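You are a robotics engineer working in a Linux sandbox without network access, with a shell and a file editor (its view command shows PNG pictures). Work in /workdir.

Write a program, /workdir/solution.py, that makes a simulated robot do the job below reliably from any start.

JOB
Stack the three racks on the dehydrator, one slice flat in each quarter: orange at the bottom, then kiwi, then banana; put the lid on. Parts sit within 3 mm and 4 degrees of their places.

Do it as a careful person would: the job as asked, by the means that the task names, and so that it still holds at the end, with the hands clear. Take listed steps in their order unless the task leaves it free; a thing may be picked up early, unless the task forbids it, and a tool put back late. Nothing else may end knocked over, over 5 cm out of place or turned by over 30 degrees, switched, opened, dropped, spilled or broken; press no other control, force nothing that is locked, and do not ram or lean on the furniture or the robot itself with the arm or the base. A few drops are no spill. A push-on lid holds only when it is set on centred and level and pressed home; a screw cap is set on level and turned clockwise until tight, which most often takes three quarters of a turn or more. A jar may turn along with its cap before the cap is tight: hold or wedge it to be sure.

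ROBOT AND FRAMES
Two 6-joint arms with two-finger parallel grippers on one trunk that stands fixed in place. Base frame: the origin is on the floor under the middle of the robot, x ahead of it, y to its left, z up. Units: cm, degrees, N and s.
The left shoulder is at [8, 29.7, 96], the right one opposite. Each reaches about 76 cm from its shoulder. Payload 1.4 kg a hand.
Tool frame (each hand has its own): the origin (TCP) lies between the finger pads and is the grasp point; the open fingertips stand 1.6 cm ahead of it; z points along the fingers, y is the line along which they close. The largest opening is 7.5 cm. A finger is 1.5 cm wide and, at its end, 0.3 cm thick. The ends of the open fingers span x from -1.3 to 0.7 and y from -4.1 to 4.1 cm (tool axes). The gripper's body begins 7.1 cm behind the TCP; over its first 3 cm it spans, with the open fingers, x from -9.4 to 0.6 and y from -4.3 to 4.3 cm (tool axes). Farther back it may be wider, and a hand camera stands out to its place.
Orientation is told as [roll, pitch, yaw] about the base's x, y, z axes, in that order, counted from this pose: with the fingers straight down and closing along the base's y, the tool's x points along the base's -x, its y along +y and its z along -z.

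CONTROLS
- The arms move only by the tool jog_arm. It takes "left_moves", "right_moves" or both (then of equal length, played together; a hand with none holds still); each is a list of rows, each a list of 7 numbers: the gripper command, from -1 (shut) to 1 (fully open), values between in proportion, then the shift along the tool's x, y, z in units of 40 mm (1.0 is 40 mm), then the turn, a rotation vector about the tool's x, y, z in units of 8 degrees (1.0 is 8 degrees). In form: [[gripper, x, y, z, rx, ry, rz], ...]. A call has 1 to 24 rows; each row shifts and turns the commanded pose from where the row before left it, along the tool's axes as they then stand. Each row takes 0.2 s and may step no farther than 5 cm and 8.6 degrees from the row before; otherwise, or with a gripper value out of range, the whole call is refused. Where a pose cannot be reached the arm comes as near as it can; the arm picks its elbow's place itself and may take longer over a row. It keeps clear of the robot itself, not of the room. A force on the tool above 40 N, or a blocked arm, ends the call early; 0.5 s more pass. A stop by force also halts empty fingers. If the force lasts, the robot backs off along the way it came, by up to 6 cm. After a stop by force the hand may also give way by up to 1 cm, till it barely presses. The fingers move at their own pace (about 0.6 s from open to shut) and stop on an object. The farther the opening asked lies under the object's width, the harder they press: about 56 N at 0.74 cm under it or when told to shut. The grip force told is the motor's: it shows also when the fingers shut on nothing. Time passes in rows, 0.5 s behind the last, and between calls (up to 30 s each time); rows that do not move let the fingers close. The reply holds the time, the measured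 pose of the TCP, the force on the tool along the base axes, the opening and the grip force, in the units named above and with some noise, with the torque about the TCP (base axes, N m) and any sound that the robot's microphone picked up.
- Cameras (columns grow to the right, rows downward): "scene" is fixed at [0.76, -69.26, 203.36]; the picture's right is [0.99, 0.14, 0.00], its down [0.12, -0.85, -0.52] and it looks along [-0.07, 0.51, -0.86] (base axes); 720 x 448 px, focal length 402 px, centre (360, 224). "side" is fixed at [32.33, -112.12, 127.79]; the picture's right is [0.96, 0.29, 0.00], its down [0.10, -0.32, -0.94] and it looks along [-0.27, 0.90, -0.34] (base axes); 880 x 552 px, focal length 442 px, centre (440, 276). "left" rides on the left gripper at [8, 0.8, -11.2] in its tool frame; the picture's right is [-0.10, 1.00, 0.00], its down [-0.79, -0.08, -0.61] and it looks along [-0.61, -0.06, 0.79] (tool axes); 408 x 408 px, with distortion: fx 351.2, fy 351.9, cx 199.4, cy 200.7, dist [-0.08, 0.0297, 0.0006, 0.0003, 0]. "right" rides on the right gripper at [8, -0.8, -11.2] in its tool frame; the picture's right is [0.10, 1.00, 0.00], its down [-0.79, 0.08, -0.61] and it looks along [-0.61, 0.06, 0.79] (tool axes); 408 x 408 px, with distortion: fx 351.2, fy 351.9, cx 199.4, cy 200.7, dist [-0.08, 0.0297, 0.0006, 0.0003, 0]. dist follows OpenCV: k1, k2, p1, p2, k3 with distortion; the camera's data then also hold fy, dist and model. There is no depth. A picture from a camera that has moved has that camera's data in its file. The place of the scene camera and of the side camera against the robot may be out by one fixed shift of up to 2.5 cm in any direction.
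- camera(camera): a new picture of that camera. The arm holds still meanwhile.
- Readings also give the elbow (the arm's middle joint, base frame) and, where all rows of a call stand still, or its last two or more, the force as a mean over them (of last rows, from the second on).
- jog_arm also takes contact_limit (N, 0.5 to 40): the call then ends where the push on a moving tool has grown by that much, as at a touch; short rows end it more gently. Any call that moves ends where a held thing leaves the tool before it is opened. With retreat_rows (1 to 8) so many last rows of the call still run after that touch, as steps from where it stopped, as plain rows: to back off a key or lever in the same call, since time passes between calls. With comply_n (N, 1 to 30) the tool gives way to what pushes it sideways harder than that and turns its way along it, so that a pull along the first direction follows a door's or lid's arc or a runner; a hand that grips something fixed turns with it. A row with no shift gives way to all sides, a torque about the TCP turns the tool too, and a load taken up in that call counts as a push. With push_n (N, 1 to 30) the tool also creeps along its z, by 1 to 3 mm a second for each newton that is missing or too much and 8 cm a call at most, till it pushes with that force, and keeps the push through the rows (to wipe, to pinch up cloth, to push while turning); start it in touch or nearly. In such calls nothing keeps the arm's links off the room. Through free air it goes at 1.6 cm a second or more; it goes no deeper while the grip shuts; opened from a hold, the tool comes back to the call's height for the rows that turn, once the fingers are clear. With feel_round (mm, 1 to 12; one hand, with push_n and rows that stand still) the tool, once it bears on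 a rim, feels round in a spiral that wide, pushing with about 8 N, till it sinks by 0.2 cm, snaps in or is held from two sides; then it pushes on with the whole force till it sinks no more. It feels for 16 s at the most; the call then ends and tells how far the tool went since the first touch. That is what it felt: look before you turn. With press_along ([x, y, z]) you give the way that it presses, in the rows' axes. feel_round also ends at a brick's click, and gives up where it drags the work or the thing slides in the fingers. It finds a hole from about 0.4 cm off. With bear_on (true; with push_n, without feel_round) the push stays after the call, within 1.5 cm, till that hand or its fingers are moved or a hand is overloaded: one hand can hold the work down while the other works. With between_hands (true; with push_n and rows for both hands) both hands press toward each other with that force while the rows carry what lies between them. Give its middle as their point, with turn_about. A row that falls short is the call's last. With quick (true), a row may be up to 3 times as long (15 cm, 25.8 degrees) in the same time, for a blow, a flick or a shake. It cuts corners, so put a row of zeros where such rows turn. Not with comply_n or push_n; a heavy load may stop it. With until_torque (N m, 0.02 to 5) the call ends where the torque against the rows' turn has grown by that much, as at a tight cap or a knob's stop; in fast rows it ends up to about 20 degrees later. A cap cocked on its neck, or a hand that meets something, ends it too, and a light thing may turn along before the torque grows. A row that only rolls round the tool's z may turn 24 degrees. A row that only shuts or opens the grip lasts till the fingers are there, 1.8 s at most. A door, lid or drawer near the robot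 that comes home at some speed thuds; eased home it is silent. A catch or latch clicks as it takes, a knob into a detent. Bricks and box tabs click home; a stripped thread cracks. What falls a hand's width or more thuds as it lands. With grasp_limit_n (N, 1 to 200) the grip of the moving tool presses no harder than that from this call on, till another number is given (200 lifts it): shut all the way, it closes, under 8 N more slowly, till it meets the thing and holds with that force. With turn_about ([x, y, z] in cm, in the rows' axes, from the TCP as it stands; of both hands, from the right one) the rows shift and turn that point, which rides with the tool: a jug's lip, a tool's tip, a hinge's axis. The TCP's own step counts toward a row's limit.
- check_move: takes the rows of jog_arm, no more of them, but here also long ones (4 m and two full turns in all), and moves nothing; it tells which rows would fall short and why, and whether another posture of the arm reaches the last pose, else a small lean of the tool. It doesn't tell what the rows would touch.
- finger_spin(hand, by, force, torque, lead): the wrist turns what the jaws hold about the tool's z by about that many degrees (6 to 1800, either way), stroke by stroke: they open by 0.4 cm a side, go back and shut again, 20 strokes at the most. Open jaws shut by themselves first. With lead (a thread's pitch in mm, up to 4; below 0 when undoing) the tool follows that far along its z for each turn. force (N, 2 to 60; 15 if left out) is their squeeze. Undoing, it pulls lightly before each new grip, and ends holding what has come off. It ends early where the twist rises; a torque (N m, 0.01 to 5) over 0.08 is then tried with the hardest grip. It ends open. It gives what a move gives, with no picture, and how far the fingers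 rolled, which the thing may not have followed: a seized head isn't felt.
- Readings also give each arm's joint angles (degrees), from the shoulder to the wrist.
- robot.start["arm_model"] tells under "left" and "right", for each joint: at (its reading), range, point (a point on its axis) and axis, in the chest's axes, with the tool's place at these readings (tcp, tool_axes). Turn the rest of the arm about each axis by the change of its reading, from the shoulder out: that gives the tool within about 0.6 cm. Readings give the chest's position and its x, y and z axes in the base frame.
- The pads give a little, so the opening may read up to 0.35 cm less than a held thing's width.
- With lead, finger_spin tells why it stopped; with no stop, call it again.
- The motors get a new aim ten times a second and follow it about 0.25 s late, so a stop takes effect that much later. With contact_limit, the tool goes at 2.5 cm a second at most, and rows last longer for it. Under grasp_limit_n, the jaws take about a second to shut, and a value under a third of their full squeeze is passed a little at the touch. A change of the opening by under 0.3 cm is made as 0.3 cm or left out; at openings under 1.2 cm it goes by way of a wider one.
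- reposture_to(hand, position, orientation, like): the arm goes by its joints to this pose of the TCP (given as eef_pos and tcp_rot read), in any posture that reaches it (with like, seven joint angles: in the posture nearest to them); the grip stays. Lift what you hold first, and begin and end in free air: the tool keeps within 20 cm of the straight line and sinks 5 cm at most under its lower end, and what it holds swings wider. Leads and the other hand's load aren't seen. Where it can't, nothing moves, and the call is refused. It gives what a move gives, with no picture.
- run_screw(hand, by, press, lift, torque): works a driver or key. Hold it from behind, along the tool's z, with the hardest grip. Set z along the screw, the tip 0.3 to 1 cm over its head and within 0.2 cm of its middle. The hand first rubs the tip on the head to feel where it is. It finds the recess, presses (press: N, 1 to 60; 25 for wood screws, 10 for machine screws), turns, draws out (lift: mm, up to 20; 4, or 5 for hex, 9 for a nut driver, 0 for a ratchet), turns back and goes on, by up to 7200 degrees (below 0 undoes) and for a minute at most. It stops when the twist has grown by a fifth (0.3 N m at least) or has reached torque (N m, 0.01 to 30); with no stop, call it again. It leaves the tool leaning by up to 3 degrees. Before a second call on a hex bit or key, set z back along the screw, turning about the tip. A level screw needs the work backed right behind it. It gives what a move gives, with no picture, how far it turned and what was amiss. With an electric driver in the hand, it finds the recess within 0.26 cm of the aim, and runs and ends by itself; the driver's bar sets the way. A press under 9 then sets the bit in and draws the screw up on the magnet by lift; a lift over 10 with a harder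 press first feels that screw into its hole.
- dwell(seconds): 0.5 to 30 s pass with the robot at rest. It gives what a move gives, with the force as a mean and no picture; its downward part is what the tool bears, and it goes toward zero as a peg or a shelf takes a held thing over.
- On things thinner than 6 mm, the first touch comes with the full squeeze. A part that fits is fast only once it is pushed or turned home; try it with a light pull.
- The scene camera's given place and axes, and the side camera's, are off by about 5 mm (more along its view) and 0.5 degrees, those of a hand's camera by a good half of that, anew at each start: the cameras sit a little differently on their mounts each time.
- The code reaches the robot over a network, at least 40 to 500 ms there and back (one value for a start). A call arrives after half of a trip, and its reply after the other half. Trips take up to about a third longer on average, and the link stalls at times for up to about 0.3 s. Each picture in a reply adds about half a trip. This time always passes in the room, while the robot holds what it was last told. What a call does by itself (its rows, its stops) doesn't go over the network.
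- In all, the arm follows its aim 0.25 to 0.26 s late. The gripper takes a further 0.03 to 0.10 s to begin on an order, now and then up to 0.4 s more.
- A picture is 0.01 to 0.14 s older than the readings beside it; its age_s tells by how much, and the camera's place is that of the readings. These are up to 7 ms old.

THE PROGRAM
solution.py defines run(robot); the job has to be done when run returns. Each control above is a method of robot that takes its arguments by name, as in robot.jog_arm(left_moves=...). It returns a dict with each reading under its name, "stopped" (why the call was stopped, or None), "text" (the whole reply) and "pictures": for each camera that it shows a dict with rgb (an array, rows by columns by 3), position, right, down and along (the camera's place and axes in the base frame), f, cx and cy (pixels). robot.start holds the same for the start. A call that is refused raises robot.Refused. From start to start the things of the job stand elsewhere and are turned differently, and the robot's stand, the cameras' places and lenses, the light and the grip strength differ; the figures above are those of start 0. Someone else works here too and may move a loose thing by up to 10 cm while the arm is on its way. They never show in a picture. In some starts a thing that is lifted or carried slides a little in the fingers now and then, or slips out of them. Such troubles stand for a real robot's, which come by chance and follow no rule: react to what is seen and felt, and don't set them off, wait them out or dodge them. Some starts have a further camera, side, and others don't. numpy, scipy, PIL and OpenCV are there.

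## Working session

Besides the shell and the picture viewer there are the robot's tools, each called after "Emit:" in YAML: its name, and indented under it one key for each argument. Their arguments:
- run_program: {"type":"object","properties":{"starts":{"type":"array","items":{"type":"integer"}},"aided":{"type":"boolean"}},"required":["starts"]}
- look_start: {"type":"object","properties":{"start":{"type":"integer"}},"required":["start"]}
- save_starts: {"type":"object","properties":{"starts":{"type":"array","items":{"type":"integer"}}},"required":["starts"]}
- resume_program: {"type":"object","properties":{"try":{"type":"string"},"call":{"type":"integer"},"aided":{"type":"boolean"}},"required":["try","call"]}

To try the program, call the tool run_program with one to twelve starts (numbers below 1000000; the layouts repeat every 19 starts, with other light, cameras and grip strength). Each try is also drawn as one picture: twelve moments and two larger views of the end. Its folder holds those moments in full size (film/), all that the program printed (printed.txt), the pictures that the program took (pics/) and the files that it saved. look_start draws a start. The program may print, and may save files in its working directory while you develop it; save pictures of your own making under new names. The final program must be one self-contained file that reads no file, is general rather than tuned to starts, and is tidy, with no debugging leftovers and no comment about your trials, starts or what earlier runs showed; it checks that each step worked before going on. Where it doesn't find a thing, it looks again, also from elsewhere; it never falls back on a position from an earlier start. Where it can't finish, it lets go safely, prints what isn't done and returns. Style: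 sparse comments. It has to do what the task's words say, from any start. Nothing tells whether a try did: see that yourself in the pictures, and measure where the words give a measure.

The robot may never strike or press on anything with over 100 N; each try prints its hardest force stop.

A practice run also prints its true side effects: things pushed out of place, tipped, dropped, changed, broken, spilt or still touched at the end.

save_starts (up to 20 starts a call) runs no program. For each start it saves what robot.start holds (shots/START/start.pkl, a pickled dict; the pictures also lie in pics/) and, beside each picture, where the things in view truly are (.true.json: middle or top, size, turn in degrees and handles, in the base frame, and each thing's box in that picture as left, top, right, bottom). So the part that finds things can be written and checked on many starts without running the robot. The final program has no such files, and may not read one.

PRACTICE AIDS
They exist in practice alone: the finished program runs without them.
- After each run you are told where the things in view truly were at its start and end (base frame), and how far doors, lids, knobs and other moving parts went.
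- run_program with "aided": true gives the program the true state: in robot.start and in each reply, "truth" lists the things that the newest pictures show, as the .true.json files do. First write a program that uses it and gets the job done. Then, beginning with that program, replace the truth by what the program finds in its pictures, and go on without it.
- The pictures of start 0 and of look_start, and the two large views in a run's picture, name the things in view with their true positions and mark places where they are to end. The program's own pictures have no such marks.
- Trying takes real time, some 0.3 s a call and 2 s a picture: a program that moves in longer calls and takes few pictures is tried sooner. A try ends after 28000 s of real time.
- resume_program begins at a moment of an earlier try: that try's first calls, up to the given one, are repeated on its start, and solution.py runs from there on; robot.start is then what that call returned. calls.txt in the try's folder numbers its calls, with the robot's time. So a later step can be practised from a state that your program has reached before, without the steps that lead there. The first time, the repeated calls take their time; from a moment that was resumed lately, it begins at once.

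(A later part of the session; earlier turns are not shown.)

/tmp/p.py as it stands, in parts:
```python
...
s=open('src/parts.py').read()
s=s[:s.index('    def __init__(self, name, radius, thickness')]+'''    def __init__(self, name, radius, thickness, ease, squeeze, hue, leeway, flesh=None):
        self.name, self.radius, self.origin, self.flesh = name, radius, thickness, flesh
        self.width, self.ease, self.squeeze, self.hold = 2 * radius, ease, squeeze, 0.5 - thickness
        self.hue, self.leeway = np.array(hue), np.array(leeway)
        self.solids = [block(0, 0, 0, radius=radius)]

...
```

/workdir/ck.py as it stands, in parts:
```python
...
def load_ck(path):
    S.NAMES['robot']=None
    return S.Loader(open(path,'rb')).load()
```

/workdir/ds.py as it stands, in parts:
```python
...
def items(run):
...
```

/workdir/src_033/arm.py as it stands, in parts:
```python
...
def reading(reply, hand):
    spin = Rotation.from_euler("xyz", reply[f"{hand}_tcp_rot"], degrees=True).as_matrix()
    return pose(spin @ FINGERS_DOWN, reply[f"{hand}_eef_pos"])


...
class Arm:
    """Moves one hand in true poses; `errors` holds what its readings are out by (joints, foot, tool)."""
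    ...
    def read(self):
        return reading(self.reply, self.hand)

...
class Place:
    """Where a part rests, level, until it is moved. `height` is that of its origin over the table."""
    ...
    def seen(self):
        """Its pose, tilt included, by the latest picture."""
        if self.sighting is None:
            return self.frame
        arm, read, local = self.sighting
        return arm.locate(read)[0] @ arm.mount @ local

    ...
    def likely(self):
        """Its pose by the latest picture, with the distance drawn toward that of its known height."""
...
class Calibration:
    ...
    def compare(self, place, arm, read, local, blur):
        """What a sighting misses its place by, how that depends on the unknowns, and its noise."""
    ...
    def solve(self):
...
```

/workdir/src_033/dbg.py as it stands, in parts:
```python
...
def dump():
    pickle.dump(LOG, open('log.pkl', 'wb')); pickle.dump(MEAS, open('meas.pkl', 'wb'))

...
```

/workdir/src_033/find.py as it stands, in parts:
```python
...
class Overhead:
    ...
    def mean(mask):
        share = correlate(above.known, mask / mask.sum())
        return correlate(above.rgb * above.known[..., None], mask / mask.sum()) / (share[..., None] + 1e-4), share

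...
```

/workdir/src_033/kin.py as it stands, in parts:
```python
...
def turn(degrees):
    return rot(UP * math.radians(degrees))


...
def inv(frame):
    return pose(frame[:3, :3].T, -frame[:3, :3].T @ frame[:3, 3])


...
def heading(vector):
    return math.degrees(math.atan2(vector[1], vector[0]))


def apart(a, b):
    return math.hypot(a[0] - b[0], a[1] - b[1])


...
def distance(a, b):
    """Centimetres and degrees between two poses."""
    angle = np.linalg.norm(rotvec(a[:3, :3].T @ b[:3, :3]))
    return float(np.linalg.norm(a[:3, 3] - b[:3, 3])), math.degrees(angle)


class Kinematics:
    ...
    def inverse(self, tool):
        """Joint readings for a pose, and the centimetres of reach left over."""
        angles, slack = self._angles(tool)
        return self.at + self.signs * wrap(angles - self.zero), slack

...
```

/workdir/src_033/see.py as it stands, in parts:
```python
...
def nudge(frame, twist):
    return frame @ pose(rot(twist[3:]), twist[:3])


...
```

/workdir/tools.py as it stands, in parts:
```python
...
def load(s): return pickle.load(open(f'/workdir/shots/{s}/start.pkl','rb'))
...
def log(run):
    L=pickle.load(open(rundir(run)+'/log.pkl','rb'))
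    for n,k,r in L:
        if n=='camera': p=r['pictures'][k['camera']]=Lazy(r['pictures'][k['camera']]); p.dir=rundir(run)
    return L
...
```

```bash
cd /workdir && for s in 50 48; do echo == $s; grep -n "MOVE rack\|MOVE lid\|lower\|sits\|PULL base\|drawn" runs/033_start$s/notes.txt | cut -c1-200; done
```

```text
== 50
22:[61 149 p25] MOVE rack left 6.42 lean 28 [56.14 24.51 73.76] to [58.14  2.54 81.56]  True
26:[65 158 p27] MOVE rack left 6.35 lean 28 [51.18 28.82 73.84] to [58.12  2.54 81.64]  True
30:[81 187 p29] lower [-1.8  0.1 -1.5 -0.  -0.1 -0.1] 0.22 F [-0.7, -0.2, -0.7]
31:[82 188 p29] lower [-1.5 -0.1 -0.5 -0.  -0.1 -0.1] 0.12 F [1.5, 0.3, 3.4]
33:[83 188 p30] sits [-0.07 -0.09  0.12] [0.14 0.09 0.1  0.14] T[56.9, 2.6, 83.8] 87 t0 T[56.8, 2.7, 78.2] 87 t0
34:[83 188 p30] PULL base [-2.95 -0.52  0.  ] [58.1   2.55 80.89] T[56.8, 2.7, 78.2] 87 t0
53:[102 211 p31] drawn [55.48  2.33 80.89] T[54.6, 2.6, 78.2] 87 t0
55:[108 217 p33] sits [-0.05 -0.2   0.07] [0.09 0.07 0.06 0.08] T[54.5, 2.5, 83.8] 87 t0 T[54.6, 2.6, 78.2] 87 t0
129:[262 505 p63] MOVE rack left 6.48 lean 28 [57.04 48.8  73.78] to [55.77  2.3  84.88]  True
133:[278 537 p65] lower [-1.1  0.4 -2.4 -0.1  0.1  0.1] 0.26 F [-0.4, 0.4, -1.5]
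134:[279 538 p65] lower [-1.5  0.7 -0.3  0.  -0.2  0. ] 0.10 F [-2.0, 1.0, -1.9]
136:[280 538 p66] sits [ 0.14 -0.    0.1 ] [0.12 0.13 0.08 0.06] T[54.5, 2.5, 83.8] 87 t0 T[54.6, 2.6, 78.2] 87 t0
138:[286 545 p68] sits [-0.05 -0.11 -0.13] [-0.15 -0.15 -0.12 -0.12] T[54.5, 2.5, 83.8] 87 t0 T[54.6, 2.6, 78.2] 87 t0
215:[479 889 p100] drawn [-16.27   1.27   0.01]
218:[483 897 p102] MOVE rack left 6.25 lean 28 [62.08 27.55 73.34] to [55.93  2.28 87.74]  True
222:[499 928 p104] lower [-0.2  0.  -2.  -0.2 -0.1 -0.1] 0.19 F [1.8, 0.5, -0.1]
223:[500 929 p104] lower [ 0.2  0.  -0.9 -0.1 -0.2 -0.1] 0.07 F [-0.1, -0.8, -0.4]
225:[501 929 p105] sits [-0.03 -0.05  0.07] [0.05 0.06 0.09 0.09] T[54.4, 2.4, 87.1] 87 t0 T[54.6, 2.6, 78.2] 87 t0
227:[507 936 p107] sits [ 0.13 -0.18  0.04] [0.03 0.03 0.05 0.05] T[54.4, 2.4, 87.1] 87 t0 T[54.6, 2.6, 78.2] 87 t0
308:[695 1285 p142] drawn [-4.79 -0.72  0.65]
311:[701 1301 p144] MOVE lid right 4.09 lean 56 [ 73.88 -36.44  75.38] to [ 50.72 -26.77  75.1 ]  False
315:[711 1334 p147] MOVE lid right 4.18 lean 56 [ 73.07 -36.5   74.78] to [ 50.72 -26.77  75.1 ]  False
319:[728 1370 p149] lower [-8.5 -0.1 -0.4 -0.  -1.4  0.1] 0.72 F [-0.6, 0.6, 1.1]
320:[729 1372 p149] lower [-10.8  -0.6   3.7  -0.1  -2.8  -0.1] 0.68 F [-2.8, -0.2, 3.9]
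324:[740 1394 p153] MOVE lid right 5.17 lean 36 [ 52.74 -26.69  75.32] to [55.83  1.87 92.52]  True
329:[757 1425 p155] lower [-2.5 -0.5 -1.7  0.1 -0.  -0.1] 0.29 F [0.0, -0.1, -1.1]
330:[758 1427 p155] lower [-3.7 -0.7  3.2 -0.1 -0.8 -0.1] -0.04 F [-1.6, -0.1, 1.7]
334:[770 1450 p159] MOVE lid right 4.91 lean 36 [ 53.39 -26.49  75.09] to [55.98  1.91 92.29]  True
338:[788 1488 p161] lower [-1.8 -0.1 -1.   0.1 -0.3 -0. ] 0.19 F [2.9, 1.6, -0.1]
339:[789 1490 p161] lower [-1.4 -0.2 -0.4  0.  -0.5 -0. ] 0.12 F [1.3, 2.2, 2.0]
341:[790 1490 p162] sits [ 0.06 -0.08  0.12] [0.13 0.11 0.11 0.12] T[54.3, 2.3, 90.4] 86 t0 T[54.6, 2.6, 78.2] 87 t0
343:[799 1511 p164] sits [-0.16  0.15 -0.04] [-0.05 -0.09 -0.03  0.  ] T[54.3, 2.3, 90.4] 86 t0 T[54.6, 2.6, 78.2] 87 t0
== 48
22:[62 135 p25] MOVE rack left 7.23 lean 28 [51.75 58.34 74.12] to [55.18  7.72 81.92]  True
26:[82 168 p27] lower [-0.3 -0.5 -1.5 -0.2 -0.2 -0.1] 0.15 F [0.3, -0.1, -0.4]
27:[83 169 p27] lower [-0.3 -0.4 -1.1 -0.1 -0.3 -0.1] 0.11 F [-0.5, -0.2, 1.8]
29:[84 169 p28] sits [-0.03 -0.02  0.11] [0.14 0.09 0.07 0.13] T[55.4, 7.8, 83.8] 9 t0 T[55.4, 7.8, 78.2] 9 t0
31:[90 174 p30] sits [-0.06  0.04  0.05] [0.06 0.04 0.05 0.07] T[55.4, 7.8, 83.8] 9 t0 T[55.4, 7.8, 78.2] 9 t0
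100:[239 468 p55] MOVE rack left 7.02 lean 28 [48.72 34.31 74.47] to [55.11  7.67 85.57]  True
104:[255 494 p57] lower [-0.7 -0.4 -2.5  0.1 -0.1  0.1] 0.25 F [0.5, -0.4, -0.4]
105:[256 495 p57] lower [-0.7 -0.3 -1.3  0.1 -0.2  0.1] 0.15 F [-0.7, 0.2, -0.5]
107:[257 495 p58] sits [-0.02 -0.03  0.15] [0.17 0.12 0.13 0.18] T[55.4, 7.7, 87.2] 9 t0 T[55.4, 7.8, 78.2] 9 t0
109:[263 500 p60] sits [-0.08 -0.09  0.06] [0.05 0.08 0.08 0.05] T[55.4, 7.7, 87.1] 9 t0 T[55.4, 7.8, 78.2] 9 t0
186:[445 769 p92] MOVE rack left 2.39 lean 40 [71.91 32.05 74.71] to [55.12  7.72 89.11]  True
190:[463 798 p94] lower [-1.9  0.  -1.   0.3  0.  -0.1] 0.19 F [0.1, -0.6, -0.6]
191:[464 799 p94] lower [-1.1 -1.5  0.9  0.2 -0.1  0.2] -0.00 F [-2.6, 0.5, -1.0]
193:[465 799 p95] sits [ 0.1  -0.18  0.  ] [0. 0. 0. 0.] T[55.6, 7.6, 90.4] 9 t0 T[55.4, 7.8, 78.2] 9 t0
195:[471 806 p97] sits [ 0.29  0.04 -0.04] [-0.06 -0.05 -0.03 -0.04] T[55.6, 7.6, 90.4] 9 t0 T[55.4, 7.8, 78.2] 9 t0
248:[596 1000 p118] MOVE lid right 3.87 lean 52 [ 71.77 -16.99  75.55] to [ 48.28 -20.01  75.98]  False
252:[613 1033 p120] lower [-1.6  0.6 -1.8 -0.1  0.5  0. ] 0.24 F [-0.8, -0.7, -0.6]
253:[614 1034 p120] lower [-3.1  0.2  2.7 -0.1 -0.9 -0. ] 0.07 F [-1.1, -0.1, 1.6]
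257:[625 1054 p124] MOVE lid left 4.87 lean 40 [ 48.57 -19.83  76.08] to [55.23  7.68 93.28]  True
261:[646 1086 p126] lower [-1.2  0.8 -0.5 -0.1 -0.2  0.1] 0.12 F [1.9, -1.3, 2.5]
262:[647 1088 p126] lower [-1.9  0.5  0.5 -0.  -0.8  0.2] 0.08 F [0.6, -1.2, 2.9]
264:[648 1088 p127] sits [ 0.17 -0.08  0.09] [0.09 0.08 0.09 0.1 ] T[55.6, 7.6, 90.4] 9 t0 T[55.4, 7.8, 78.2] 9 t0
266:[654 1093 p129] sits [ 0.12 -0.25 -0.05] [-0.05 -0.04 -0.06 -0.07] T[55.6, 7.6, 90.4] 9 t0 T[55.4, 7.8, 78.2] 9 t0
```

```bash
cd /workdir && cat src/arm.py src/models.py
```

```text
# ---------------------------------------------------------------- the arms

class Trouble(Exception):
    """A step did not work out."""


def reading(reply, hand):
    spin = Rotation.from_euler("xyz", reply[f"{hand}_tcp_rot"], degrees=True).as_matrix()
    return pose(spin @ FINGERS_DOWN, reply[f"{hand}_eef_pos"])


def camera_frame(picture):
    axes = np.array([picture["right"], picture["down"], picture["along"]]).T
    return pose(Rotation.from_matrix(axes).as_matrix(), picture["position"])


class Arm:
    """Moves one hand in true poses; `errors` holds what its readings are out by (joints, foot, tool)."""

    OPEN, UNLIMITED, TOUCH = 7.5, 200, 9
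    SPREAD = np.concatenate([np.radians([1.5, 1.5, 1.5, 3, 3, 3]), [0.7] * 3, np.radians([0.7] * 3),
                             [0.4] * 3, np.radians([1.5] * 3)])

    def __init__(self, robot, hand):
        start = robot.start
        self.robot, self.hand, self.reply = robot, hand, start
        self.kin = Kinematics(start["arm_model"][hand], pose(np.array(start["chest axes"]).T, start["chest position"]))
        self.errors = np.zeros(18)
        self.aim = self.read
        self.lag = np.zeros(6)
        self.opening = self.OPEN
        self.cast = np.ones(3, np.float32)
        self.held = None
        self.mount = inv(self.read) @ camera_frame(start["pictures"][hand])

    @property
    def read(self):
        return reading(self.reply, self.hand)

    @property
    def gap(self):
        return self.reply[f"{self.hand}_finger_gap"]

    @property
    def force(self):
        return np.linalg.norm(self.reply[f"{self.hand}_ft_force"])

    @property
    def tool(self):
        return self.locate(self.read)[0]

    @property
    def load(self):
        return apply(self.held[1], shell(self.held[0].kind)) if self.held else np.zeros((0, 3))

    def locate(self, read):
        """The true pose for a reading, and the frames of the links."""
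        joints = self.kin.inverse(read)[0]
        foot = pose(None, self.kin.foot)
        root = nudge(foot, self.errors[6:12]) @ inv(foot)
        links = [root @ frame for frame in self.kin.frames(joints + np.degrees(self.errors[:6]))]
        tool = links[-1] @ inv(self.kin.frames(joints)[-1]) @ read
        return nudge(tool, self.errors[12:]), links

    def sway(self, read, frame):
        """The true pose for a reading, and how each error moves a frame that rides on the hand."""
        tool, links = self.locate(read)
        frame = tool @ frame

        def about(centre, axis):
            return [*np.cross(axis, frame[:3, 3] - centre), *axis]

        columns = [about(apply(link, point), link[:3, :3] @ axis)
                   for link, point, axis in zip(links, self.kin.points, self.kin.axes)]
        for centre, axes in ((self.kin.foot, np.eye(3)), (tool[:3, 3], tool[:3, :3].T)):
            columns += [[*axis, 0, 0, 0] for axis in axes] + [about(centre, axis) for axis in axes]
        return frame, np.kron(np.eye(2), frame[:3, :3].T) @ np.array(columns).T

    def reading_for(self, tool, rounds=3):
        read = tool
        for _ in range(rounds):
            read = read @ inv(self.locate(read)[0]) @ tool
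        return read

    def margin(self, tool):
        return self.kin.margin(self.reading_for(tool, 1))

    def send(self, aims, **options):
        """Commands a list of poses, one to a row. Gives the reason if the robot stopped early."""
        for first in range(0, len(aims), 24):
            path = [self.aim, *aims[first:first + 24]]
            steps = [twist_between(a, b) for a, b in zip(path, path[1:])]
            rows = [[2 * self.opening / self.OPEN - 1, *(step[:3] / 4).tolist(), *(np.degrees(step[3:]) / 8).tolist()]
                    for step in steps]
            try:
                self.reply = self.robot.jog_arm(**{f"{self.hand}_moves": rows}, **options)
            except self.robot.Refused as refusal:
                raise Trouble(f"a move of the {self.hand} arm was refused") from refusal
            self.aim = path[-1]
            if self.reply["stopped"]:
                passed = [between(a, b, share) for a, b in zip(path, path[1:]) for share in np.linspace(0, 1, 21)]
                self.aim = min(passed, key=lambda aim: np.dot(distance(aim, self.read), (1, 0.1)))
                return self.reply["stopped"]
        return None

    def move(self, *goals, step=3.0, rest=0, **options):
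        """Goes along straight lines through true poses."""
        aims, last = [], self.aim
        for goal in goals:
            aim = nudge(self.reading_for(goal), self.lag)
            far, angle = distance(last, aim)
            count = max(1, math.ceil(far / step), math.ceil(angle / min(2.4 * step, 7)))
            aims += [between(last, aim, (k + 1) / count) for k in range(count)]
            last = aim
        return self.send(aims + [last] * rest, **options)

    def rise(self, by):
        """Goes up, and back along the fingers as far as the arm's reach calls for."""
        tools = [shifted(self.tool, by * UP - back * self.tool[:3, 2]) for back in np.linspace(0, by, 4)]
        self.move(next((tool for tool in tools if self.margin(tool) > 0), tools[-1]))

    def creep(self, goal, step=1.5):
        """Goes to a pose next to things, and backs off if the hand comes to bear on one."""
        start = self.tool
        for limit in (8, 14, 22):
            stopped = self.move(goal, step=step, rest=1, contact_limit=limit)
            if self.force > self.TOUCH and (self.send([self.aim] * 3) or self.force > self.TOUCH):
                self.lag = np.zeros(6)
                self.move(start)
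                raise Trouble(f"the {self.hand} hand met something")
            if not stopped:
                return
        raise Trouble(f"the {self.hand} arm was stopped")

    def reach(self, goal, within, step=1.5):
        """Goes to a pose and takes up what friction and sag leave between the command and the reading."""
        self.creep(goal, step)
        for attempt in range(5):
            miss = twist_between(self.tool, goal)
            if max(np.linalg.norm(miss[:3]), 10 * np.linalg.norm(miss[3:])) < within * (1 + attempt / 6):
                break
            self.lag = np.clip(self.lag + 0.7 * miss, -np.repeat([1.5, 0.06], 3), np.repeat([1.5, 0.06], 3))
            self.creep(goal)
        if distance(self.tool, goal)[0] > within + 0.6:
            raise Trouble(f"the {self.hand} hand fell short")

    def haul(self, shift):
        """Moves the hand against a steady resistance, then takes the strain off."""
        start, easy, length = self.tool, self.lag, np.linalg.norm(shift)
        for _ in range(60):
            moved = (self.tool - start)[:3, 3]
            done = moved @ shift / length
            if done > length - 0.3 or self.force > 22 or moved[2] > 0.6:
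                break
            # The soft arm rides up as it pulls, so it pulls on only while it is low.
            goal = shifted(start, shift * min(done + np.clip(0.6 - 2 * moved[2], 0, 0.6), length) / length)
            if self.send([nudge(self.aim, 0.8 * twist_between(self.tool, goal))] * 2):
                break
            note("haul", (self.tool - start)[:3, 3], twist_between(start, self.tool), self.reply[f"{self.hand}_ft_force"])
        self.lag = easy
        self.move(shifted(start, (self.tool - start)[:3, 3] * [1, 1, 0]), step=0.5, rest=1)

    def grip(self, opening, force=None):
        self.opening = min(opening, self.OPEN)
        self.send([self.aim] * (2 if force else 1), **({"grasp_limit_n": force} if force else {}))
        return self.gap

    def pinch(self, opening):
        """Closes to an opening and then by the least step that the jaws make, so that they never stall on soft food."""
        before = self.grip(opening, self.UNLIMITED)
        for less in (0.21, 0.25):
            if self.grip(before - less) < before - 0.1:
                break
        note("pinch", before, self.gap, self.reply[f"{self.hand}_grasp_force"])

    def holds(self):
        """Whether the jaws bear on the part that was taken; a light grip needs several readings to tell."""
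        if not self.held or self.gap > self.held[0].kind.width + 0.25:
            return False
        evidence = 0.0
        for _ in range(8):
            evidence += self.reply[f"{self.hand}_grasp_force"] - 0.22
            if abs(evidence) > 0.6:
                break
            self.send([self.aim])
        return evidence > 0

    def shoot(self):
        return self.robot.camera(camera=self.hand)["pictures"][self.hand], self.read, self.gap

    def view(self, picture, read, gap):
        view = View(picture, self.locate(read)[0] @ self.mount, self.cast)
        view.arm, view.read = self, read
        hide_hand(view, self.mount, gap)
        return view

    def look(self):
        return self.view(*self.shoot())


# ---------------------------------------------------------------- calibration from what the hands see

class Place:
    """Where a part rests, level, until it is moved. `height` is that of its origin over the table."""

    def __init__(self, kind, frame, height=None):
        self.kind, self.height = kind, height or kind.origin
        self.sighting = self.in_rack = None
        self.fixes = 0
        self.put(frame)

    def put(self, frame):
        self.frame = levelled(frame)

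    def fix(self, point):
        """Takes in a measurement of where it lies in its rack."""
        agrees = self.fixes and self.in_rack is not None and apart(point, self.in_rack) < 0.3
        self.in_rack, self.fixes = (point + self.in_rack) / 2 if agrees else point, self.fixes + 1

    @property
    def centre(self):
        return self.frame[:3, 3]

    @property
    def yaw(self):
        return heading(self.frame[:3, 0])

    @property
    def seen(self):
        """Its pose, tilt included, by the latest picture."""
        if self.sighting is None:
            return self.frame
        arm, read, local = self.sighting
        return arm.locate(read)[0] @ arm.mount @ local

    @property
    def likely(self):
        """Its pose by the latest picture, with the distance drawn toward that of its known height."""
        seen = self.seen
        if self.sighting is None:
            return seen
        eye = (seen @ inv(self.sighting[2]))[:3, 3]
        return pose(self.frame[:3, :3], on_ray(eye, seen[:3, 3], (seen[2, 3] + self.centre[2]) / 2))


class Calibration:
    """Fits the errors of both arms, the table's height and the parts' places to all sightings."""

    PLAY = math.radians(0.09)

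    def __init__(self, arms, table):
        self.arms, self.table = arms, table
        self.sightings, self.places, self.doubt = [], [], None

    def compare(self, place, arm, read, local, blur):
        """What a sighting misses its place by, how that depends on the unknowns, and its noise."""
        frame, sway = arm.sway(read, arm.mount @ local)
        own = 18 * len(self.arms)
        slope = np.zeros((6, own + 1 + 3 * len(self.places)))
        slope[:, 18 * self.arms.index(arm):][:, :18] = sway
        slope[2, own] = -1
        slope[[0, 1, 5], own + 1 + 3 * self.places.index(place) + np.arange(3)] = -1
        return twist_between(place.frame, frame), slope, blur + self.PLAY ** 2 * sway[:, :6] @ sway[:, :6].T

    def add(self, place, fit):
        sighting = (place, fit.view.arm, fit.view.read, fit.local, np.linalg.inv(fit.info + fit.prior))
        if place in self.places:
            miss, slope, noise = self.compare(*sighting)
            level = np.ix_([0, 1, 5], [0, 1, 5])
            doubt = (slope @ self.doubt @ slope.T + noise)[level] + np.diag([0.05, 0.05, 0.003]) ** 2
            if miss[[0, 1, 5]] @ np.linalg.solve(doubt, miss[[0, 1, 5]]) > 25:
                note("moved", place.kind.name, miss)
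                # What the other arm has seen of it since may belong to either place.
                ends = [k + 1 for k, earlier in enumerate(self.sightings) if earlier[:2] == sighting[:2]]
                self.release(place, max(ends, default=0))
                self.release(place)
        if place not in self.places:
            place.put(fit.frame)
            self.places.append(place)
        self.sightings.append(sighting)
        self.solve()

    def release(self, place, end=None):
        """Keeps the sightings of a part that leaves its place."""
        former = Place(place.kind, place.frame, place.height)
        self.sightings[:end] = [(former if seen is place else seen, *rest) for seen, *rest in self.sightings[:end]]
        self.places = list(dict.fromkeys(sighting[0] for sighting in self.sightings))

    def ties_arms(self, place):
        """Whether one arm has seen a part in the same place before and after the other."""
        return len(list(itertools.groupby(arm for seen, arm, *_ in self.sightings if seen is place))) > 2

    def solve(self):
        own = 18 * len(self.arms)
        stiffness = np.concatenate([Arm.SPREAD] * len(self.arms) + [np.full(1 + 3 * len(self.places), 20.0)]) ** -2.0
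        for leniency in (400, 25, 25):
            normal, pull = np.diag(stiffness), np.zeros(len(stiffness))
            pull[:own] = stiffness[:own] * np.concatenate([arm.errors for arm in self.arms])
            for place in self.places:
                place.frame[2, 3] = self.table + place.height
            for sighting in self.sightings:
                miss, slope, noise = self.compare(*sighting)
                weight = np.linalg.inv(noise)
                weight /= 1 + miss @ weight @ miss / leniency
                normal += slope.T @ weight @ slope
                pull += slope.T @ weight @ miss
            self.doubt = np.linalg.inv(normal)
            step = -self.doubt @ pull
            for arm, change in zip(self.arms, step[:own].reshape(-1, 18)):
                arm.errors = arm.errors + change
            self.table += step[own]
            for place, (x, y, yaw) in zip(self.places, step[own + 1:].reshape(-1, 3)):
                place.frame = nudge(place.frame, np.array([x, y, step[own], 0, 0, yaw]))


# ---------------------------------------------------------------- the hand as its camera sees it

FINGER_BACK = np.array([[0.65, 0, 1.6], [-0.42, 0, 1.6], [-3.8, 0, -3.26]])
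FINGER_FRONT = np.array([[0.65, 0.3, 1.6], [0.65, 0.74, -0.95], [0.65, 2.1, -4.1]])


def finger(points, gap, side):
    return (np.asarray(points, float) + [0, gap / 2, 0]) * [1, side, 1]


def finger_marks(gap):
    rows = []
    for side in (-1, 1):
        for outline, outward in ((FINGER_BACK, -side), (FINGER_FRONT, side)):
            corners = finger(outline, gap, side)
            for a, b in zip(corners, corners[1:]):
                rows.append(marks(np.linspace(a, b, 10)[1:-1], [0.0, outward, 0.0], EDGE, along=b - a))
        rows.append(marks(finger([[0.65, y, 1.6] for y in (0.1, 0.15, 0.2)], gap, side), UP, EDGE, along=[0, 1, 0]))
    return np.vstack(rows)


def hide_hand(view, mount, gap, margin=3):
    to_camera = inv(mount)
    for side in (-1, 1):
        tip = [*FINGER_BACK, *FINGER_FRONT[:2]]
        root = [FINGER_BACK[2], [-6, 0, -6.3], *FINGER_FRONT[1:], [0.65, 3.1, -6.3]]
        for part in (tip, root):
            view.hide(apply(to_camera, finger(part, gap, side)), margin)
    view.hide(apply(to_camera, [[0.65, y, z] for y in (-8, 0, 8) for z in (-6.0, -9.0)]), margin)


def find_mount(pictures, mount, gap):
    """The camera's true place on the hand, from the outline of the fingers."""
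    brightest = np.max([picture["rgb"] for picture in pictures], axis=0)
    view = View({**pictures[0], "rgb": brightest}, mount)
    view.rgb = np.minimum(view.rgb, 1.1 * np.percentile(view.gray[:140], 50))
    fit = Fit(view, inv(mount), 0.6, 0.3)
    for reach in (32, 20, 10, 5, 2.5):
        fit.refine(finger_marks(gap), reach)
    return inv(fit.local), fit.share
```

```bash
cd /workdir && cat ck.py; cat > k1.py <<'E'
from ck import *
from tools import rundir
import sys,glob,pickle
np.set_printoptions(precision=1,suppress=True)
rows=[]
for r in map(int,sys.argv[1:]):
  for d in sorted(glob.glob('runs/%03d_start*'%r)):
    cks=sorted(glob.glob(d+'/ck*.pkl'),key=lambda p:int(p.split('ck')[-1][:-4]))
    job=load_ck(cks[-1])
    if len(job.stack)<4: continue
    L=pickle.load(open(d+'/log.pkl','rb')); T=[x['truth'] for n,k,x in L if x.get('truth')]
    base=[t for TT in T for t in TT if 'base' in t['name']][-1]; B=np.array(base['centre'])
    racks=sorted([t for t in T[-1] if 'rack' in t['name'] and np.hypot(*(t['centre']-B)[:2])<9],key=lambda t:t['centre'][2])
    if len(racks)<3: continue
    R=turn(-heading(B-job.left.kin.foot))
    tr=np.array([R@(t['centre']-B) for t in racks])[:,:2]*10
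    es=np.array([R@(p.centre-job.stack[0].centre) for p in job.stack[1:4]])[:,:2]*10
    print(d[5:],'%.0f'%apart(B,job.left.kin.foot),'true',*tr,' est',*es, 'P'*(not job.stack[0].sighting))
    if job.stack[0].sighting: rows.append((tr,es))
tr,es=map(np.array,zip(*rows))
np.set_printoptions(precision=2)
print('true mean',tr.mean(0).ravel(),'sd',tr.std(0).ravel()); print('err mean',(es-tr).mean(0).ravel(),'sd',(es-tr).std(0).ravel())
E
python3 k1.py 28 29 33
```

```text
import os,sys,pickle
sys.path.insert(0,'/workdir')
import solution as S
from solution import *
S.note=lambda *a: None
def load_ck(path):
    S.NAMES['robot']=None
    return S.Loader(open(path,'rb')).load()
028_start17 48 true [-0.8 -1.2] [ 0.2 -1. ] [-0.8 -1.2]  est [-0.6 -0.2] [0.4 0.3] [0.7 0.1] 
028_start19 49 true [-0.  1.] [0. 0.] [0. 0.]  est [-0.2  1.8] [0.3 1.6] [0.3 0.8] 
028_start24 39 true [ 1.  -0.2] [ 1.  -0.2] [0.2 1. ]  est [-0.3 -0.1] [1.1 0.5] [0.4 1.1] 
028_start26 50 true [0.8 1.2] [1.5 2.4] [1.5 2.4]  est [ 0.4 -0.3] [1.5 1.5] [2.3 2. ] 
028_start28 36 true [ 1.  -0.3] [1.2 0.7] [0.3 1. ]  est [-0.2  0.1] [0.2 1. ] [0.  1.2] 
028_start3 54 true [ 0.4 -0.9] [ 0.4 -0.9] [ 1.3 -0.5]  est [-0.3  0.1] [ 0.6 -0.3] [1.3 0.4] 
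028_start32 36 true [ 1.  -0.2] [0. 0.] [ 1.  -0.2]  est [0.5 0.9] [-0.2  0.9] [0.8 1. ] 
028_start33 52 true [0.6 1.3] [0.2 2.2] [-0.3  0.9]  est [ 0.3 -0.2] [0.6 2.5] [0.2 1.5] 
028_start34 46 true [0. 0.] [ 1. -0.] [0. 0.]  est [0.  0.4] [0.9 0.9] [0.3 0.9] 
028_start35 44 true [ 0. -1.] [ 0. -1.] [-1. -0.]  est [0.1 0.8] [ 0.3 -0.5] [-0.1  0.6] 
028_start4 45 true [0. 0.] [1.  0.3] [0.7 1.2]  est [-0.9  0.5] [ 0.2 -0. ] [0.  2.3] 
029_start20 45 true [1.  0.1] [1.  0.1] [0.9 1.1]  est [-0.1  0.1] [ 0.8 -0.2] [0.9 0.2] 
029_start21 34 true [ 1.  -0.3] [0. 0.] [0. 0.]  est [0.2 1.1] [-0.3  0.3] [-0.3  0.9] 
029_start25 49 true [1.  0.2] [1.  0.2] [ 0.2 -1. ]  est [0.4 0.9] [0.9 0.2] [ 0.9 -0.8] 
029_start27 35 true [1.2 0.7] [2.2 0.5] [0. 0.]  est [-0.3  0.5] [1.1 1.1] [-0.1  0.6] 
029_start29 54 true [0.9 0.4] [ 1.3 -0.5] [ 1.3 -0.5]  est [-0.1 -0.1] [ 0.  -0.8] [ 1.7 -0.9] 
029_start30 30 true [0. 0.] [0. 0.] [ 1.  -0.2]  est [-0.2  0.1] [0.1 0.3] [0.4 0.2] 
029_start31 51 true [0. 0.] [0. 0.] [-0.3 -1.4]  est [-0.4  0.9] [0.4 0.8] [0.8 0.4] 
029_start33 52 true [0.9 0.3] [ 0.3 -0.9] [ 1.3 -0.6]  est [0.2 0.6] [-0.  -0.6] [ 1.1 -0.8] 
029_start37 49 true [ 1.2 -0.7] [0. 0.] [0. 0.]  est [ 0.8 -0.1] [0.1 0.2] [ 0.5 -0.5] 
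029_start41 54 true [ 1.3 -0.5] [ 0.8 -1.9] [ 0.4 -0.9]  est [ 0.1 -0.9] [ 0.9 -0.8] [ 0.5 -0.7] 
029_start47 36 true [0. 0.] [ 1.  -0.3] [ 1.  -0.3]  est [0.  1.1] [0.6 0.8] [1.5 0.7] 
029_start51 31 true [-0.2 -1. ] [ 1.  -0.2] [ 2.  -0.4]  est [-0.4 -0.5] [0.1 1.1] [1.1 1.1] 
033_start38 44 true [1. 1.] [-0.  1.] [-0.  1.]  est [0.2 2.1] [0.  2.2] [0.3 1.6] 
033_start39 45 true [0. 0.] [1.  0.1] [0.9 1. ]  est [-0.4 -0. ] [0.9 0.6] [1.3 0.5] 
033_start40 34 true [ 1.  -0.3] [0. 0.] [0. 0.]  est [0.4 0.4] [-0.8  0.7] [0.1 0.5] 
033_start42 45 true [ 1.2 -0.7] [ 1.2 -0.7] [ 1.2 -0.7]  est [0.2 0.1] [1.5 0. ] [ 1.2 -0.4] 
033_start43 39 true [-1.   0.2] [-1.   0.2] [-1.   0.2]  est [-0.7 -0.2] [-1.   1.1] [-0.3  0.2] 
033_start44 49 true [0. 0.] [0. 0.] [0. 0.]  est [-0.3  0.4] [-1.1  0.1] [ 0.1 -0.3] 
033_start48 54 true [0. 0.] [ 1.3 -0.5] [ 2.6 -1. ]  est [-0.9 -0.2] [-0.2 -0.9] [ 2.3 -0.2] 
033_start49 31 true [ 1.  -0.2] [0. 0.] [0. 0.]  est [0.6 0.2] [0.4 0.7] [ 0.4 -0.8] 
033_start50 56 true [-0.4 -1.4] [-0.8 -2.7] [-1.1 -4.1]  est [ 6.3 -0.1] [ 6.7 -0.9] [ 5.7 -1.2] P
033_start52 52 true [ 1.3 -0.6] [0.9 0.3] [ 1.3 -0.6]  est [0.6 1.5] [0.9 0.6] [1.5 0.2] 
033_start55 48 true [ 0.2 -1. ] [ 0.2 -1. ] [-1.  -0.2]  est [-0.6  0.2] [ 0.2 -0.1] [-0.4  0.9] 
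033_start60 54 true [ 1.3 -0.5] [0. 0.] [0. 0.]  est [ 0.6 -0. ] [0.4 0.6] [0.2 0.7] 
true mean [ 0.53 -0.09  0.55 -0.03  0.43  0.  ] sd [0.62 0.62 0.64 0.8  0.85 0.79]
err mean [-0.57  0.44 -0.21  0.52  0.21  0.44] sd [0.43 0.77 0.52 0.53 0.49 0.65]
```

```bash
cd /workdir && cat > k2.py <<'E'
from ck import *
import sys,glob,pickle,re
np.set_printoptions(precision=1,suppress=True)
rows=[]
for r in map(int,sys.argv[1:]):
  for d in sorted(glob.glob('runs/%03d_start*'%r)):
    L=pickle.load(open(d+'/log.pkl','rb')); N=open(d+'/notes.txt').read().split('\n'); out=[]
    for i,l in enumerate(N):
        if ' sits ' in l and ' load ' in N[i-1]:
            call=int(l.split()[0][1:]); ckl=next(x for x in N[i:] if x.endswith(' ck') or not x)
            if not ckl or int(ckl.split()[0][1:])>call+3: continue
            job=load_ck(d+'/ck%d.pkl'%int(ckl.split()[0][1:])); part=job.loose[-1]
            if part.kind is not Rack: continue
            T=[x['truth'] for n,k,x in L[:call+1] if x.get('truth')]
            def true(p,name):
                for TT in T[::-1]:
                    c=[t for t in TT if name in t['name'] and apart(np.array(t['centre']),p.centre)<5 and (name=='base' or abs(t['centre'][2]-(83.8+3.3*(len(job.stack)-1-(p is job.top))))<1.2)]
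                    if c: return np.array(c[0]['centre'])
            top=job.top; tt=true(top,'base' if top.kind is Base else 'rack'); th=true(part,'rack')
            if th is None: continue
            R=turn(-heading(tt-job.left.kin.foot)); eh=part.centre-th
            def at(s):
                p=Place(top.kind,top.frame,top.height); p.sighting=s[1:4]; return p
            own=[at(s) for s in job.calibration.sightings if s[0] is top and s[1] is job.left]
            ests=[top.centre,top.seen[:3,3],top.likely[:3,3],np.mean([p.seen[:3,3] for p in own],0),np.mean([p.likely[:3,3] for p in own],0)]
            row=np.array([(R@(e-tt-eh))[:2]*10 for e in ests]); rows.append(row); out.append(row[[0,3]])
    print(d[5:],*[' '.join(map(str,o))+' |' for o in out])
rows=np.array(rows); np.set_printoptions(precision=2); print(rows.mean(0)); print(rows.std(0))
E
python3 k2.py 28 29 33
```

```text
028_start17 [-0.7 -1.4] [-0.7 -1.4] | [0.3 1.9] [0.5 1.9] | [-0.2  1. ] [-0.2  0.9] |
028_start19 [0.3 0.8] [0.5 0.9] | [0.  1.1] [0.3 1.1] | [0.6 1.2] [0.7 1.2] |
028_start24 [-0.3 -0.4] [-0.6 -0.4] | [-1.  -0.6] [-1.  -0.7] | [-0.   0.8] [0.  0.8] |
028_start26 [ 0.8 -1. ] [ 0.7 -1. ] | [0.1 0.5] [0.4 0.5] | [0.1 0.4] [0.1 0.3] |
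028_start28 [ 0.7 -0.7] [ 0.5 -0.7] | [-0.5  0.8] [-0.4  0.8] | [-1.  0.] [-1. -0.] |
028_start3 [ 0.5 -0.3] [ 0.5 -0.3] | [-0.6  0.2] [-0.5  0.2] | [ 0.2 -0.3] [ 0.4 -0.1] |
028_start31 [-0.6 -0.8] [-0.5 -0.7] |
028_start32 [ 0.5 -0.2] [ 0.3 -0.2] | [-0.2  0.3] [-0.3  0.2] | [ 0.3 -0. ] [ 0.4 -0. ] |
028_start33 [0.7 0.1] [0.7 0.1] | [-0.7  0.1] [-0.4  0.2] | [1.  0.1] [1.2 0. ] |
028_start34 [-0.  -0.5] [-0.1 -0.5] | [ 0.1 -0.1] [ 0.3 -0.2] | [-0.3 -0.9] [-0.3 -0.9] |
028_start35 [-0.2 -0.8] [-0.2 -0.8] | [0.1 0.8] [0.3 0.7] | [ 0.5 -0.9] [ 0.6 -0.9] |
028_start4 [0.4 0.3] [0.3 0.3] | [0.1 0. ] [0.1 0. ] | [-0.3  0.1] [-0.2  0.1] |
029_start20 [-0.3 -0.2] [-0.5 -0.2] | [-0.2 -0.1] [-0.6 -0.4] | [-0.2 -0. ] [-0.2 -0.1] |
029_start21 [ 0.6 -0.3] [ 0.4 -0.3] | [0.2 1. ] [0.4 1. ] | [0.1 0. ] [ 0.1 -0. ] |
029_start25 [1.1 0.1] [1.2 0.1] | [ 0.3 -0.7] [ 0.5 -0.7] | [-0.6  0.2] [-0.5  0.2] |
029_start27 [ 0.4 -0.4] [ 0.1 -0.4] | [-0.2  0.2] [-0.2  0.1] | [-0.8 -0.1] [-0.9 -0.1] |
029_start29 [0.5 0.8] [0.6 0.8] | [-1.3 -1.1] [-1.1 -1.3] | [-0.4 -0.2] [-0.1  0. ] |
029_start30 [ 0.1 -0.8] [-0.  -0.8] | [-0.2  1.4] [-0.1  1.3] | [ 0.8 -0.7] [ 0.9 -0.7] |
029_start31 [ 0.9 -0.7] [ 1.  -0.7] | [-0.6 -0.4] [-0.5 -0.8] | [0.1 1.3] [0.3 0.7] |
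029_start33 [0.6 1.4] [0.5 1.5] | [-0.5 -0.4] [-0.1 -0.1] | [0.2 0.5] [0.4 0.5] |
029_start37 [1.  0.8] [0.9 0.8] | [0.7 0.4] [1.  0.4] | [1.  0.4] [1.  0.4] |
029_start41 [ 0.2 -0.7] [ 0.3 -0.7] | [-0.6 -1.6] [-0.3 -1.6] | [ 0.6 -0.6] [ 0.9 -0.5] |
029_start47 [-0.  -0.1] [-0.3 -0.2] | [-0.1  0.8] [-0.1  0.7] | [ 0.1 -0.6] [ 0.1 -0.7] |
029_start51 [ 0.1 -1.3] [-0.1 -1.3] | [ 0.1 -0.4] [ 0.1 -0.5] | [-0.7  0.2] [-0.8  0.1] |
033_start38 [0.9 0.2] [0.9 0.2] | [-0.1  1.3] [0.2 1.3] | [0.1 1. ] [0.2 1. ] |
033_start39 [0.2 0.3] [0.2 0.3] | [0.3 0.1] [0.5 0.1] | [0.7 0.4] [0.7 0.4] |
033_start40 [0. 0.] [-0.2  0.1] | [-0.3  1.3] [-0.   1.3] | [-0.1  0.8] [-0.   0.8] |
033_start42 [ 0.5 -0.9] [ 0.4 -0.9] | [-0.   0.8] [0.  0.8] | [ 0.7 -1.3] [ 0.7 -1.3] |
033_start43 [-0.7  0.5] [-0.9  0.5] | [-0.2  0.2] [-0.3  0.1] | [-0.4  1.2] [-0.3  1.2] |
033_start44 [-0.   0.5] [-0.   0.5] | [-0.2 -0.3] [ 0.1 -0.2] | [-0. -0.] [ 0.1 -0. ] |
033_start48 [0.1 0.4] [-0.   0.4] | [-0.4 -0.8] [-0.3 -0.8] | [-0.8 -0.5] [-0.6 -0.4] |
033_start49 [0.4 0.3] [0.2 0.3] | [-0.8 -0.1] [-0.8 -0.2] | [0.3 0.3] [0.3 0.2] |
033_start50 [-0.8 -1.5] [-0.5 -1.5] | [ 0.2 -1. ] [ 0.5 -0.8] |
033_start52 [ 1.1 -0.1] [ 1.2 -0.1] | [-0.1  2.3] [0.  1.3] | [1.  1.4] [1.2 1.3] |
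033_start55 [ 0.4 -1.5] [ 0.4 -1.5] | [-0.5  0.1] [-0.4 -0. ] | [-0.1  0.4] [-0.1  0.4] |
033_start60 [ 0.6 -1.5] [ 0.6 -1.5] | [0.1 0.5] [0.2 0.5] | [0.8 0.3] [1.  0.6] |
[[ 0.06  0.05]
 [-0.13 -0.06]
 [-0.09 -0.06]
 [ 0.12  0.02]
 [ 0.15  0.01]]
[[0.53 0.78]
 [0.6  1.08]
 [0.66 1.07]
 [0.53 0.75]
 [0.53 0.75]]
```

```bash
cd /workdir && cat src/room.py | sed -n 60,137p; cat > k3.py <<'E'
from ck import *
import sys,glob,pickle,re
np.set_printoptions(precision=2,suppress=True,linewidth=200)
ALL=[]
for r in map(int,sys.argv[1:]):
  for d in sorted(glob.glob('runs/%03d_start*'%r)):
    cks=sorted(glob.glob(d+'/ck*.pkl'),key=lambda p:int(p.split('ck')[-1][:-4])); job=load_ck(cks[-1]); arm=job.left; C=job.calibration
    L=pickle.load(open(d+'/log.pkl','rb')); aim=reading(L[0][2],'left'); q=arm.kin.inverse(aim)[0]; W=0.15; h=q.copy(); states=[]
    for n,k,x in L:
        if 'left_moves' in k and not x['stopped']:
            rows=np.array(k['left_moves']); 
            a=prev
            for row in rows[:-1]:
                a=nudge(a,np.r_[row[1:4]*4,np.radians(row[4:]*8)])
                if distance(a,reading(x,'left'))[0]>2.5:
                    q=arm.kin.inverse(a)[0]; h=np.clip(h,q-W,q+W)
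        if 'left_eef_pos' in x:
            prev=reading(x,'left'); q=arm.kin.inverse(prev)[0]; h=np.clip(h,q-W,q+W)
            states.append((prev,(q-h)/W))
    P=np.array([s[0][:3,3] for s in states])
    N=None; chi0=0; items=[]
    for s in C.sightings:
        miss,slope,noise=C.compare(*s); st=np.zeros(6)
        if s[1] is arm: st=states[np.linalg.norm(P-s[2][:3,3],axis=1).argmin()][1]
        J=np.hstack([slope,slope[:,:6]*st]); w=np.linalg.inv(noise); w/=1+miss@w@miss/25
        items.append((miss,J,w,s))
    n=items[0][1].shape[1]; stiff=np.concatenate([Arm.SPREAD]*2+[np.full(n-42,20.),np.full(6,.01)])**-2.
    N=np.diag(stiff); p=np.zeros(n); p[:36]=stiff[:36]*np.r_[job.left.errors,job.right.errors]
    for m,J,w,s in items: N+=J.T@w@J; p+=J.T@w@m
    x=-np.linalg.solve(N,p); sd=np.sqrt(np.diag(np.linalg.inv(N)))
    def tang(m,s): return (turn(s[0].yaw-heading(s[0].centre-arm.kin.foot))@m[:3])[:2]*10
    sel=[i for i in items if i[3][1] is arm and i[3][0] in job.stack]
    print(d[5:],np.degrees(x[-6:]),'sd',np.degrees(sd[-6:]),np.std([tang(m,s) for m,J,w,s in sel],0),np.std([tang(m+J@x,s) for m,J,w,s in sel],0))
E
python3 k3.py 33
```

```text
        """How far each point is from anything but the table."""
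        return self.distances(points)[:, 1:].min(axis=1)

    def hides(self, eye, point, margin=0.3):
        """Whether something tall stands between a camera and a point."""
        distances = self.distances(np.linspace(point + 0.5 * UP, eye, 40))
        return bool((distances[:, self.solids[:, 2] > point[2] + 1.5] < margin).any())

    def clearance(self, arm, tool, gap=None):
        """The least distance from a hand, its forearm and its load to anything; with a gap, for the empty hand."""
        near = np.vstack([fingers(arm.opening), arm.load]) if gap is None else fingers(gap)
        links = arm.kin.frames(arm.kin.inverse(tool)[0])
        forearm = np.linspace(apply(links[2], arm.kin.points[3]), apply(links[2], arm.kin.points[2]), 6)
        balls = np.vstack([apply(tool, HAND[:, :3]), forearm])
        radii = np.concatenate([HAND[:, 3], np.full(6, 5.0)])
        return min((self.distances(apply(tool, near)) + self.solids[:, -1]).min(),
                   (self.distances(balls).min(axis=1) - radii).min())

    def way_in(self, arm, grasp, gap):
        """The least clearance of an empty hand that runs in to a grasp along its fingers."""
        return min(self.clearance(arm, backed(grasp, by), gap) for by in np.linspace(0, RUN_IN, 4))

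    def route(self, arm, goal):
        """Poses that lead up, round the shoulder and down to a goal, no higher than need be."""
        start, foot = arm.tool, arm.kin.foot * [1, 1, 0]
        ends = [self.clearance(arm, end) - 0.2 for end in (start, goal)]
        if ends[1] < -0.2:
            raise Trouble(f"there is no room for the {arm.hand} hand")
        reach = min(0.3, arm.margin(start) - 0.2, arm.margin(goal) - 0.2)

        def drawn_in(tool, veer=0):
            for _ in range(25):
                if arm.margin(tool) >= reach:
                    break
                tool = shifted(tool, turn(heading(tool[:3, 3] - foot) + veer) @ [-0.7, 0, 0])
            return tool

        def climb(end, height):
            rise = max(height - end[2, 3], 0)
            straight = [shifted(end, UP * by) for by in np.linspace(0, rise, math.ceil(rise / 2) + 1)]
            if all(arm.margin(tool) >= reach for tool in straight):
                return straight
            return max(([drawn_in(tool, veer) for tool in straight] for veer in (0, 45, -45)),
                       key=lambda tools: round(min(2, *(self.clearance(arm, tool) for tool in tools)), 1))

        def arc(a, b):
            swivels = [heading(end[:3, 3] - foot) for end in (a, b)]
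            a, b = (pose(turn(-swivel)) @ shifted(end, -foot) for end, swivel in zip((a, b), swivels))
            sweep = wrap(swivels[1] - swivels[0])
            far, angle = distance(a, b)
            count = math.ceil(max(math.hypot(far, math.radians(sweep) * max(a[0, 3], b[0, 3])) / 2.8, (angle + abs(sweep)) / 6.5, 1))
            return [drawn_in(pose(turn(swivels[0] + sweep * share), foot) @ between(a, b, share))
                    for share in np.arange(1, count + 1) / count]

        for wanted, height in itertools.product((2.0, 1.0, 0.4), self.table + np.arange(0, 40, 2.0)):
            if 0 < height - self.table and height <= min(start[2, 3], goal[2, 3]):
                continue
            up, down = climb(start, height), climb(goal, height)[::-1]
            legs = up[1:], arc(up[-1], down[0]), down[1:]
            needs = np.minimum([ends[0], max(max(ends) + 1.5, 1), ends[1]], wanted) - np.array([0.3, 0, 0.3]) * (wanted < 1)
            if all(self.clearance(arm, tool) >= need and arm.margin(tool) >= reach - 0.3
                   for leg, need in zip(legs, needs) for tool in leg):
                return [tool for leg in legs for tool in leg]
        raise Trouble(f"the {arm.hand} arm has no free way")

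    def viewpoints(self, arm, point, away, turned=0.0, slant=0.0):
        """Free poses from which the hand's camera has a point that far off, the steepest first."""
        ray = arm.mount[:3, :3] @ rot([math.radians(10), 0, 0]) @ UP
        radial, found = heading(point - arm.kin.foot), []
        for lean, yaw, roll in itertools.product(range(-15, 60, 5), (0, -15, 15, -30, 30), (0, -90, 90)):
            tool = tool_pose((0, 0, 0), radial + turned + yaw, lean) @ pose(turn(roll))
            flat = math.degrees(math.acos(-tool[2, :3] @ ray))
            cost = abs(flat - 28 - slant) + 3 * max(flat - 55, 0) + 0.4 * abs(yaw) + 0.3 * abs(roll)
            found += [(cost + 60 * abs(stretch - 1), shifted(tool, point - apply(tool, arm.mount[:3, 3] + stretch * away * ray)))
                      for stretch in (1.0, 0.85, 1.2, 1.45)]
        for _, tool in sorted(found, key=lambda entry: entry[0]):
            if arm.margin(tool) > 1 and self.clearance(arm, tool) > 2.5:
                yield tool
033_start38 [-0.07 -0.03 -0.   -0.03 -0.05 -0.01] sd [0.02 0.02 0.02 0.02 0.02 0.02] [0.38 0.72] [0.39 0.53]
033_start39 [-0.09 -0.04  0.01 -0.03 -0.01 -0.01] sd [0.02 0.01 0.02 0.02 0.03 0.02] [0.44 0.84] [0.4  0.57]
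033_start40 [-0.11 -0.02 -0.03 -0.05 -0.03 -0.02] sd [0.02 0.02 0.02 0.02 0.02 0.02] [0.39 0.64] [0.41 0.37]
033_start42 [-0.08 -0.03 -0.01 -0.04 -0.02 -0.  ] sd [0.02 0.02 0.02 0.02 0.02 0.02] [0.37 0.72] [0.36 0.51]
033_start43 [-0.06 -0.02 -0.01 -0.04 -0.01 -0.02] sd [0.02 0.02 0.02 0.02 0.02 0.02] [0.36 0.55] [0.38 0.43]
033_start44 [-0.07 -0.04 -0.01 -0.01 -0.01 -0.01] sd [0.02 0.02 0.02 0.02 0.03 0.02] [0.37 0.84] [0.34 0.64]
033_start48 [-0.09 -0.01 -0.01 -0.02 -0.03 -0.02] sd [0.02 0.02 0.02 0.02 0.03 0.03] [0.37 1.03] [0.37 0.62]
033_start49 [-0.09 -0.02 -0.01 -0.04  0.01  0.02] sd [0.02 0.02 0.02 0.02 0.03 0.03] [0.33 0.49] [0.34 0.35]
033_start50 [-0.05 -0.01  0.02 -0.01 -0.02 -0.02] sd [0.02 0.02 0.02 0.03 0.03 0.02] [0.61 0.97] [0.62 0.86]
033_start52 [-0.06 -0.02 -0.01 -0.01 -0.02 -0.01] sd [0.02 0.02 0.02 0.02 0.02 0.02] [0.38 0.98] [0.38 0.79]
033_start55 [-0.08 -0.03 -0.01 -0.03 -0.01 -0.01] sd [0.02 0.02 0.02 0.02 0.03 0.03] [0.32 0.85] [0.31 0.6 ]
033_start60 [-0.1  -0.02 -0.02 -0.01 -0.   -0.  ] sd [0.02 0.02 0.03 0.02 0.03 0.02] [0.37 1.07] [0.37 0.69]
```

```bash
cd /workdir && cat > k4.py <<'E'
from ck import *
import sys,glob,pickle,re
ALL=[]
for r in map(int,sys.argv[1:]):
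  for d in sorted(glob.glob('runs/%03d_start*'%r)):
    cks=sorted(glob.glob(d+'/ck*.pkl'),key=lambda p:int(p.split('ck')[-1][:-4])); job=load_ck(cks[-1]); arm=job.left; C=job.calibration
    L=pickle.load(open(d+'/log.pkl','rb')); hist=[]; idx=[]
    for n,k,x in L:
        if 'left_moves' in k and not x['stopped']:
            a=prev; seq=[]
            for row in np.array(k['left_moves']):
                a=nudge(a,np.r_[row[1:4]*4,np.radians(row[4:]*8)]); seq.append(arm.kin.inverse(a)[0])
            end=arm.kin.inverse(reading(x,'left'))[0]
            hist+=[(0,q) for q in seq]
        if 'left_eef_pos' in x:
            prev=reading(x,'left'); hist.append((1,arm.kin.inverse(prev)[0])); idx.append((prev[:3,3],len(hist)))
    P=np.array([s[0] for s in idx]); items=[]
    for s in C.sightings:
        if s[1] is arm and s[0] in job.stack:
            miss=C.compare(*s)[0]; t=(turn(s[0].yaw-heading(s[0].centre-arm.kin.foot))@miss[:3])[1]
            items.append((np.degrees(t/apart(s[0].centre,arm.kin.foot)),idx[np.linalg.norm(P-s[2][:3,3],axis=1).argmin()][1],job.stack.index(s[0])))
    ALL.append((d,hist,items))
pickle.dump(ALL,open('play.pkl','wb'))
E
python3 k4.py 29 33; cat > k5.py <<'E'
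import pickle,numpy as np
np.set_printoptions(precision=2,suppress=True,linewidth=200)
ALL=pickle.load(open('play.pkl','rb'))
d,hist,items=[a for a in ALL if a[0].endswith('033_start48')][0]
for t,i,k in items:
    q=np.array([h[1][0] for h in hist[i-14:i]]); m=[h[0] for h in hist[i-14:i]]
    print(k,'%+.2f'%t,' '.join(('[%.2f]' if b else '%.2f')%a for a,b in zip(q-q[-1],m)))
E
python3 k5.py
```

```text
Traceback (most recent call last):
  File "/workdir/k5.py", line 7, in <module>
    print(k,'%+.2f'%t,' '.join(('[%.2f]' if b else '%.2f')%a for a,b in zip(q-q[-1],m)))
                                                                              ~^^^^
IndexError: index -1 is out of bounds for axis 0 with size 0
```

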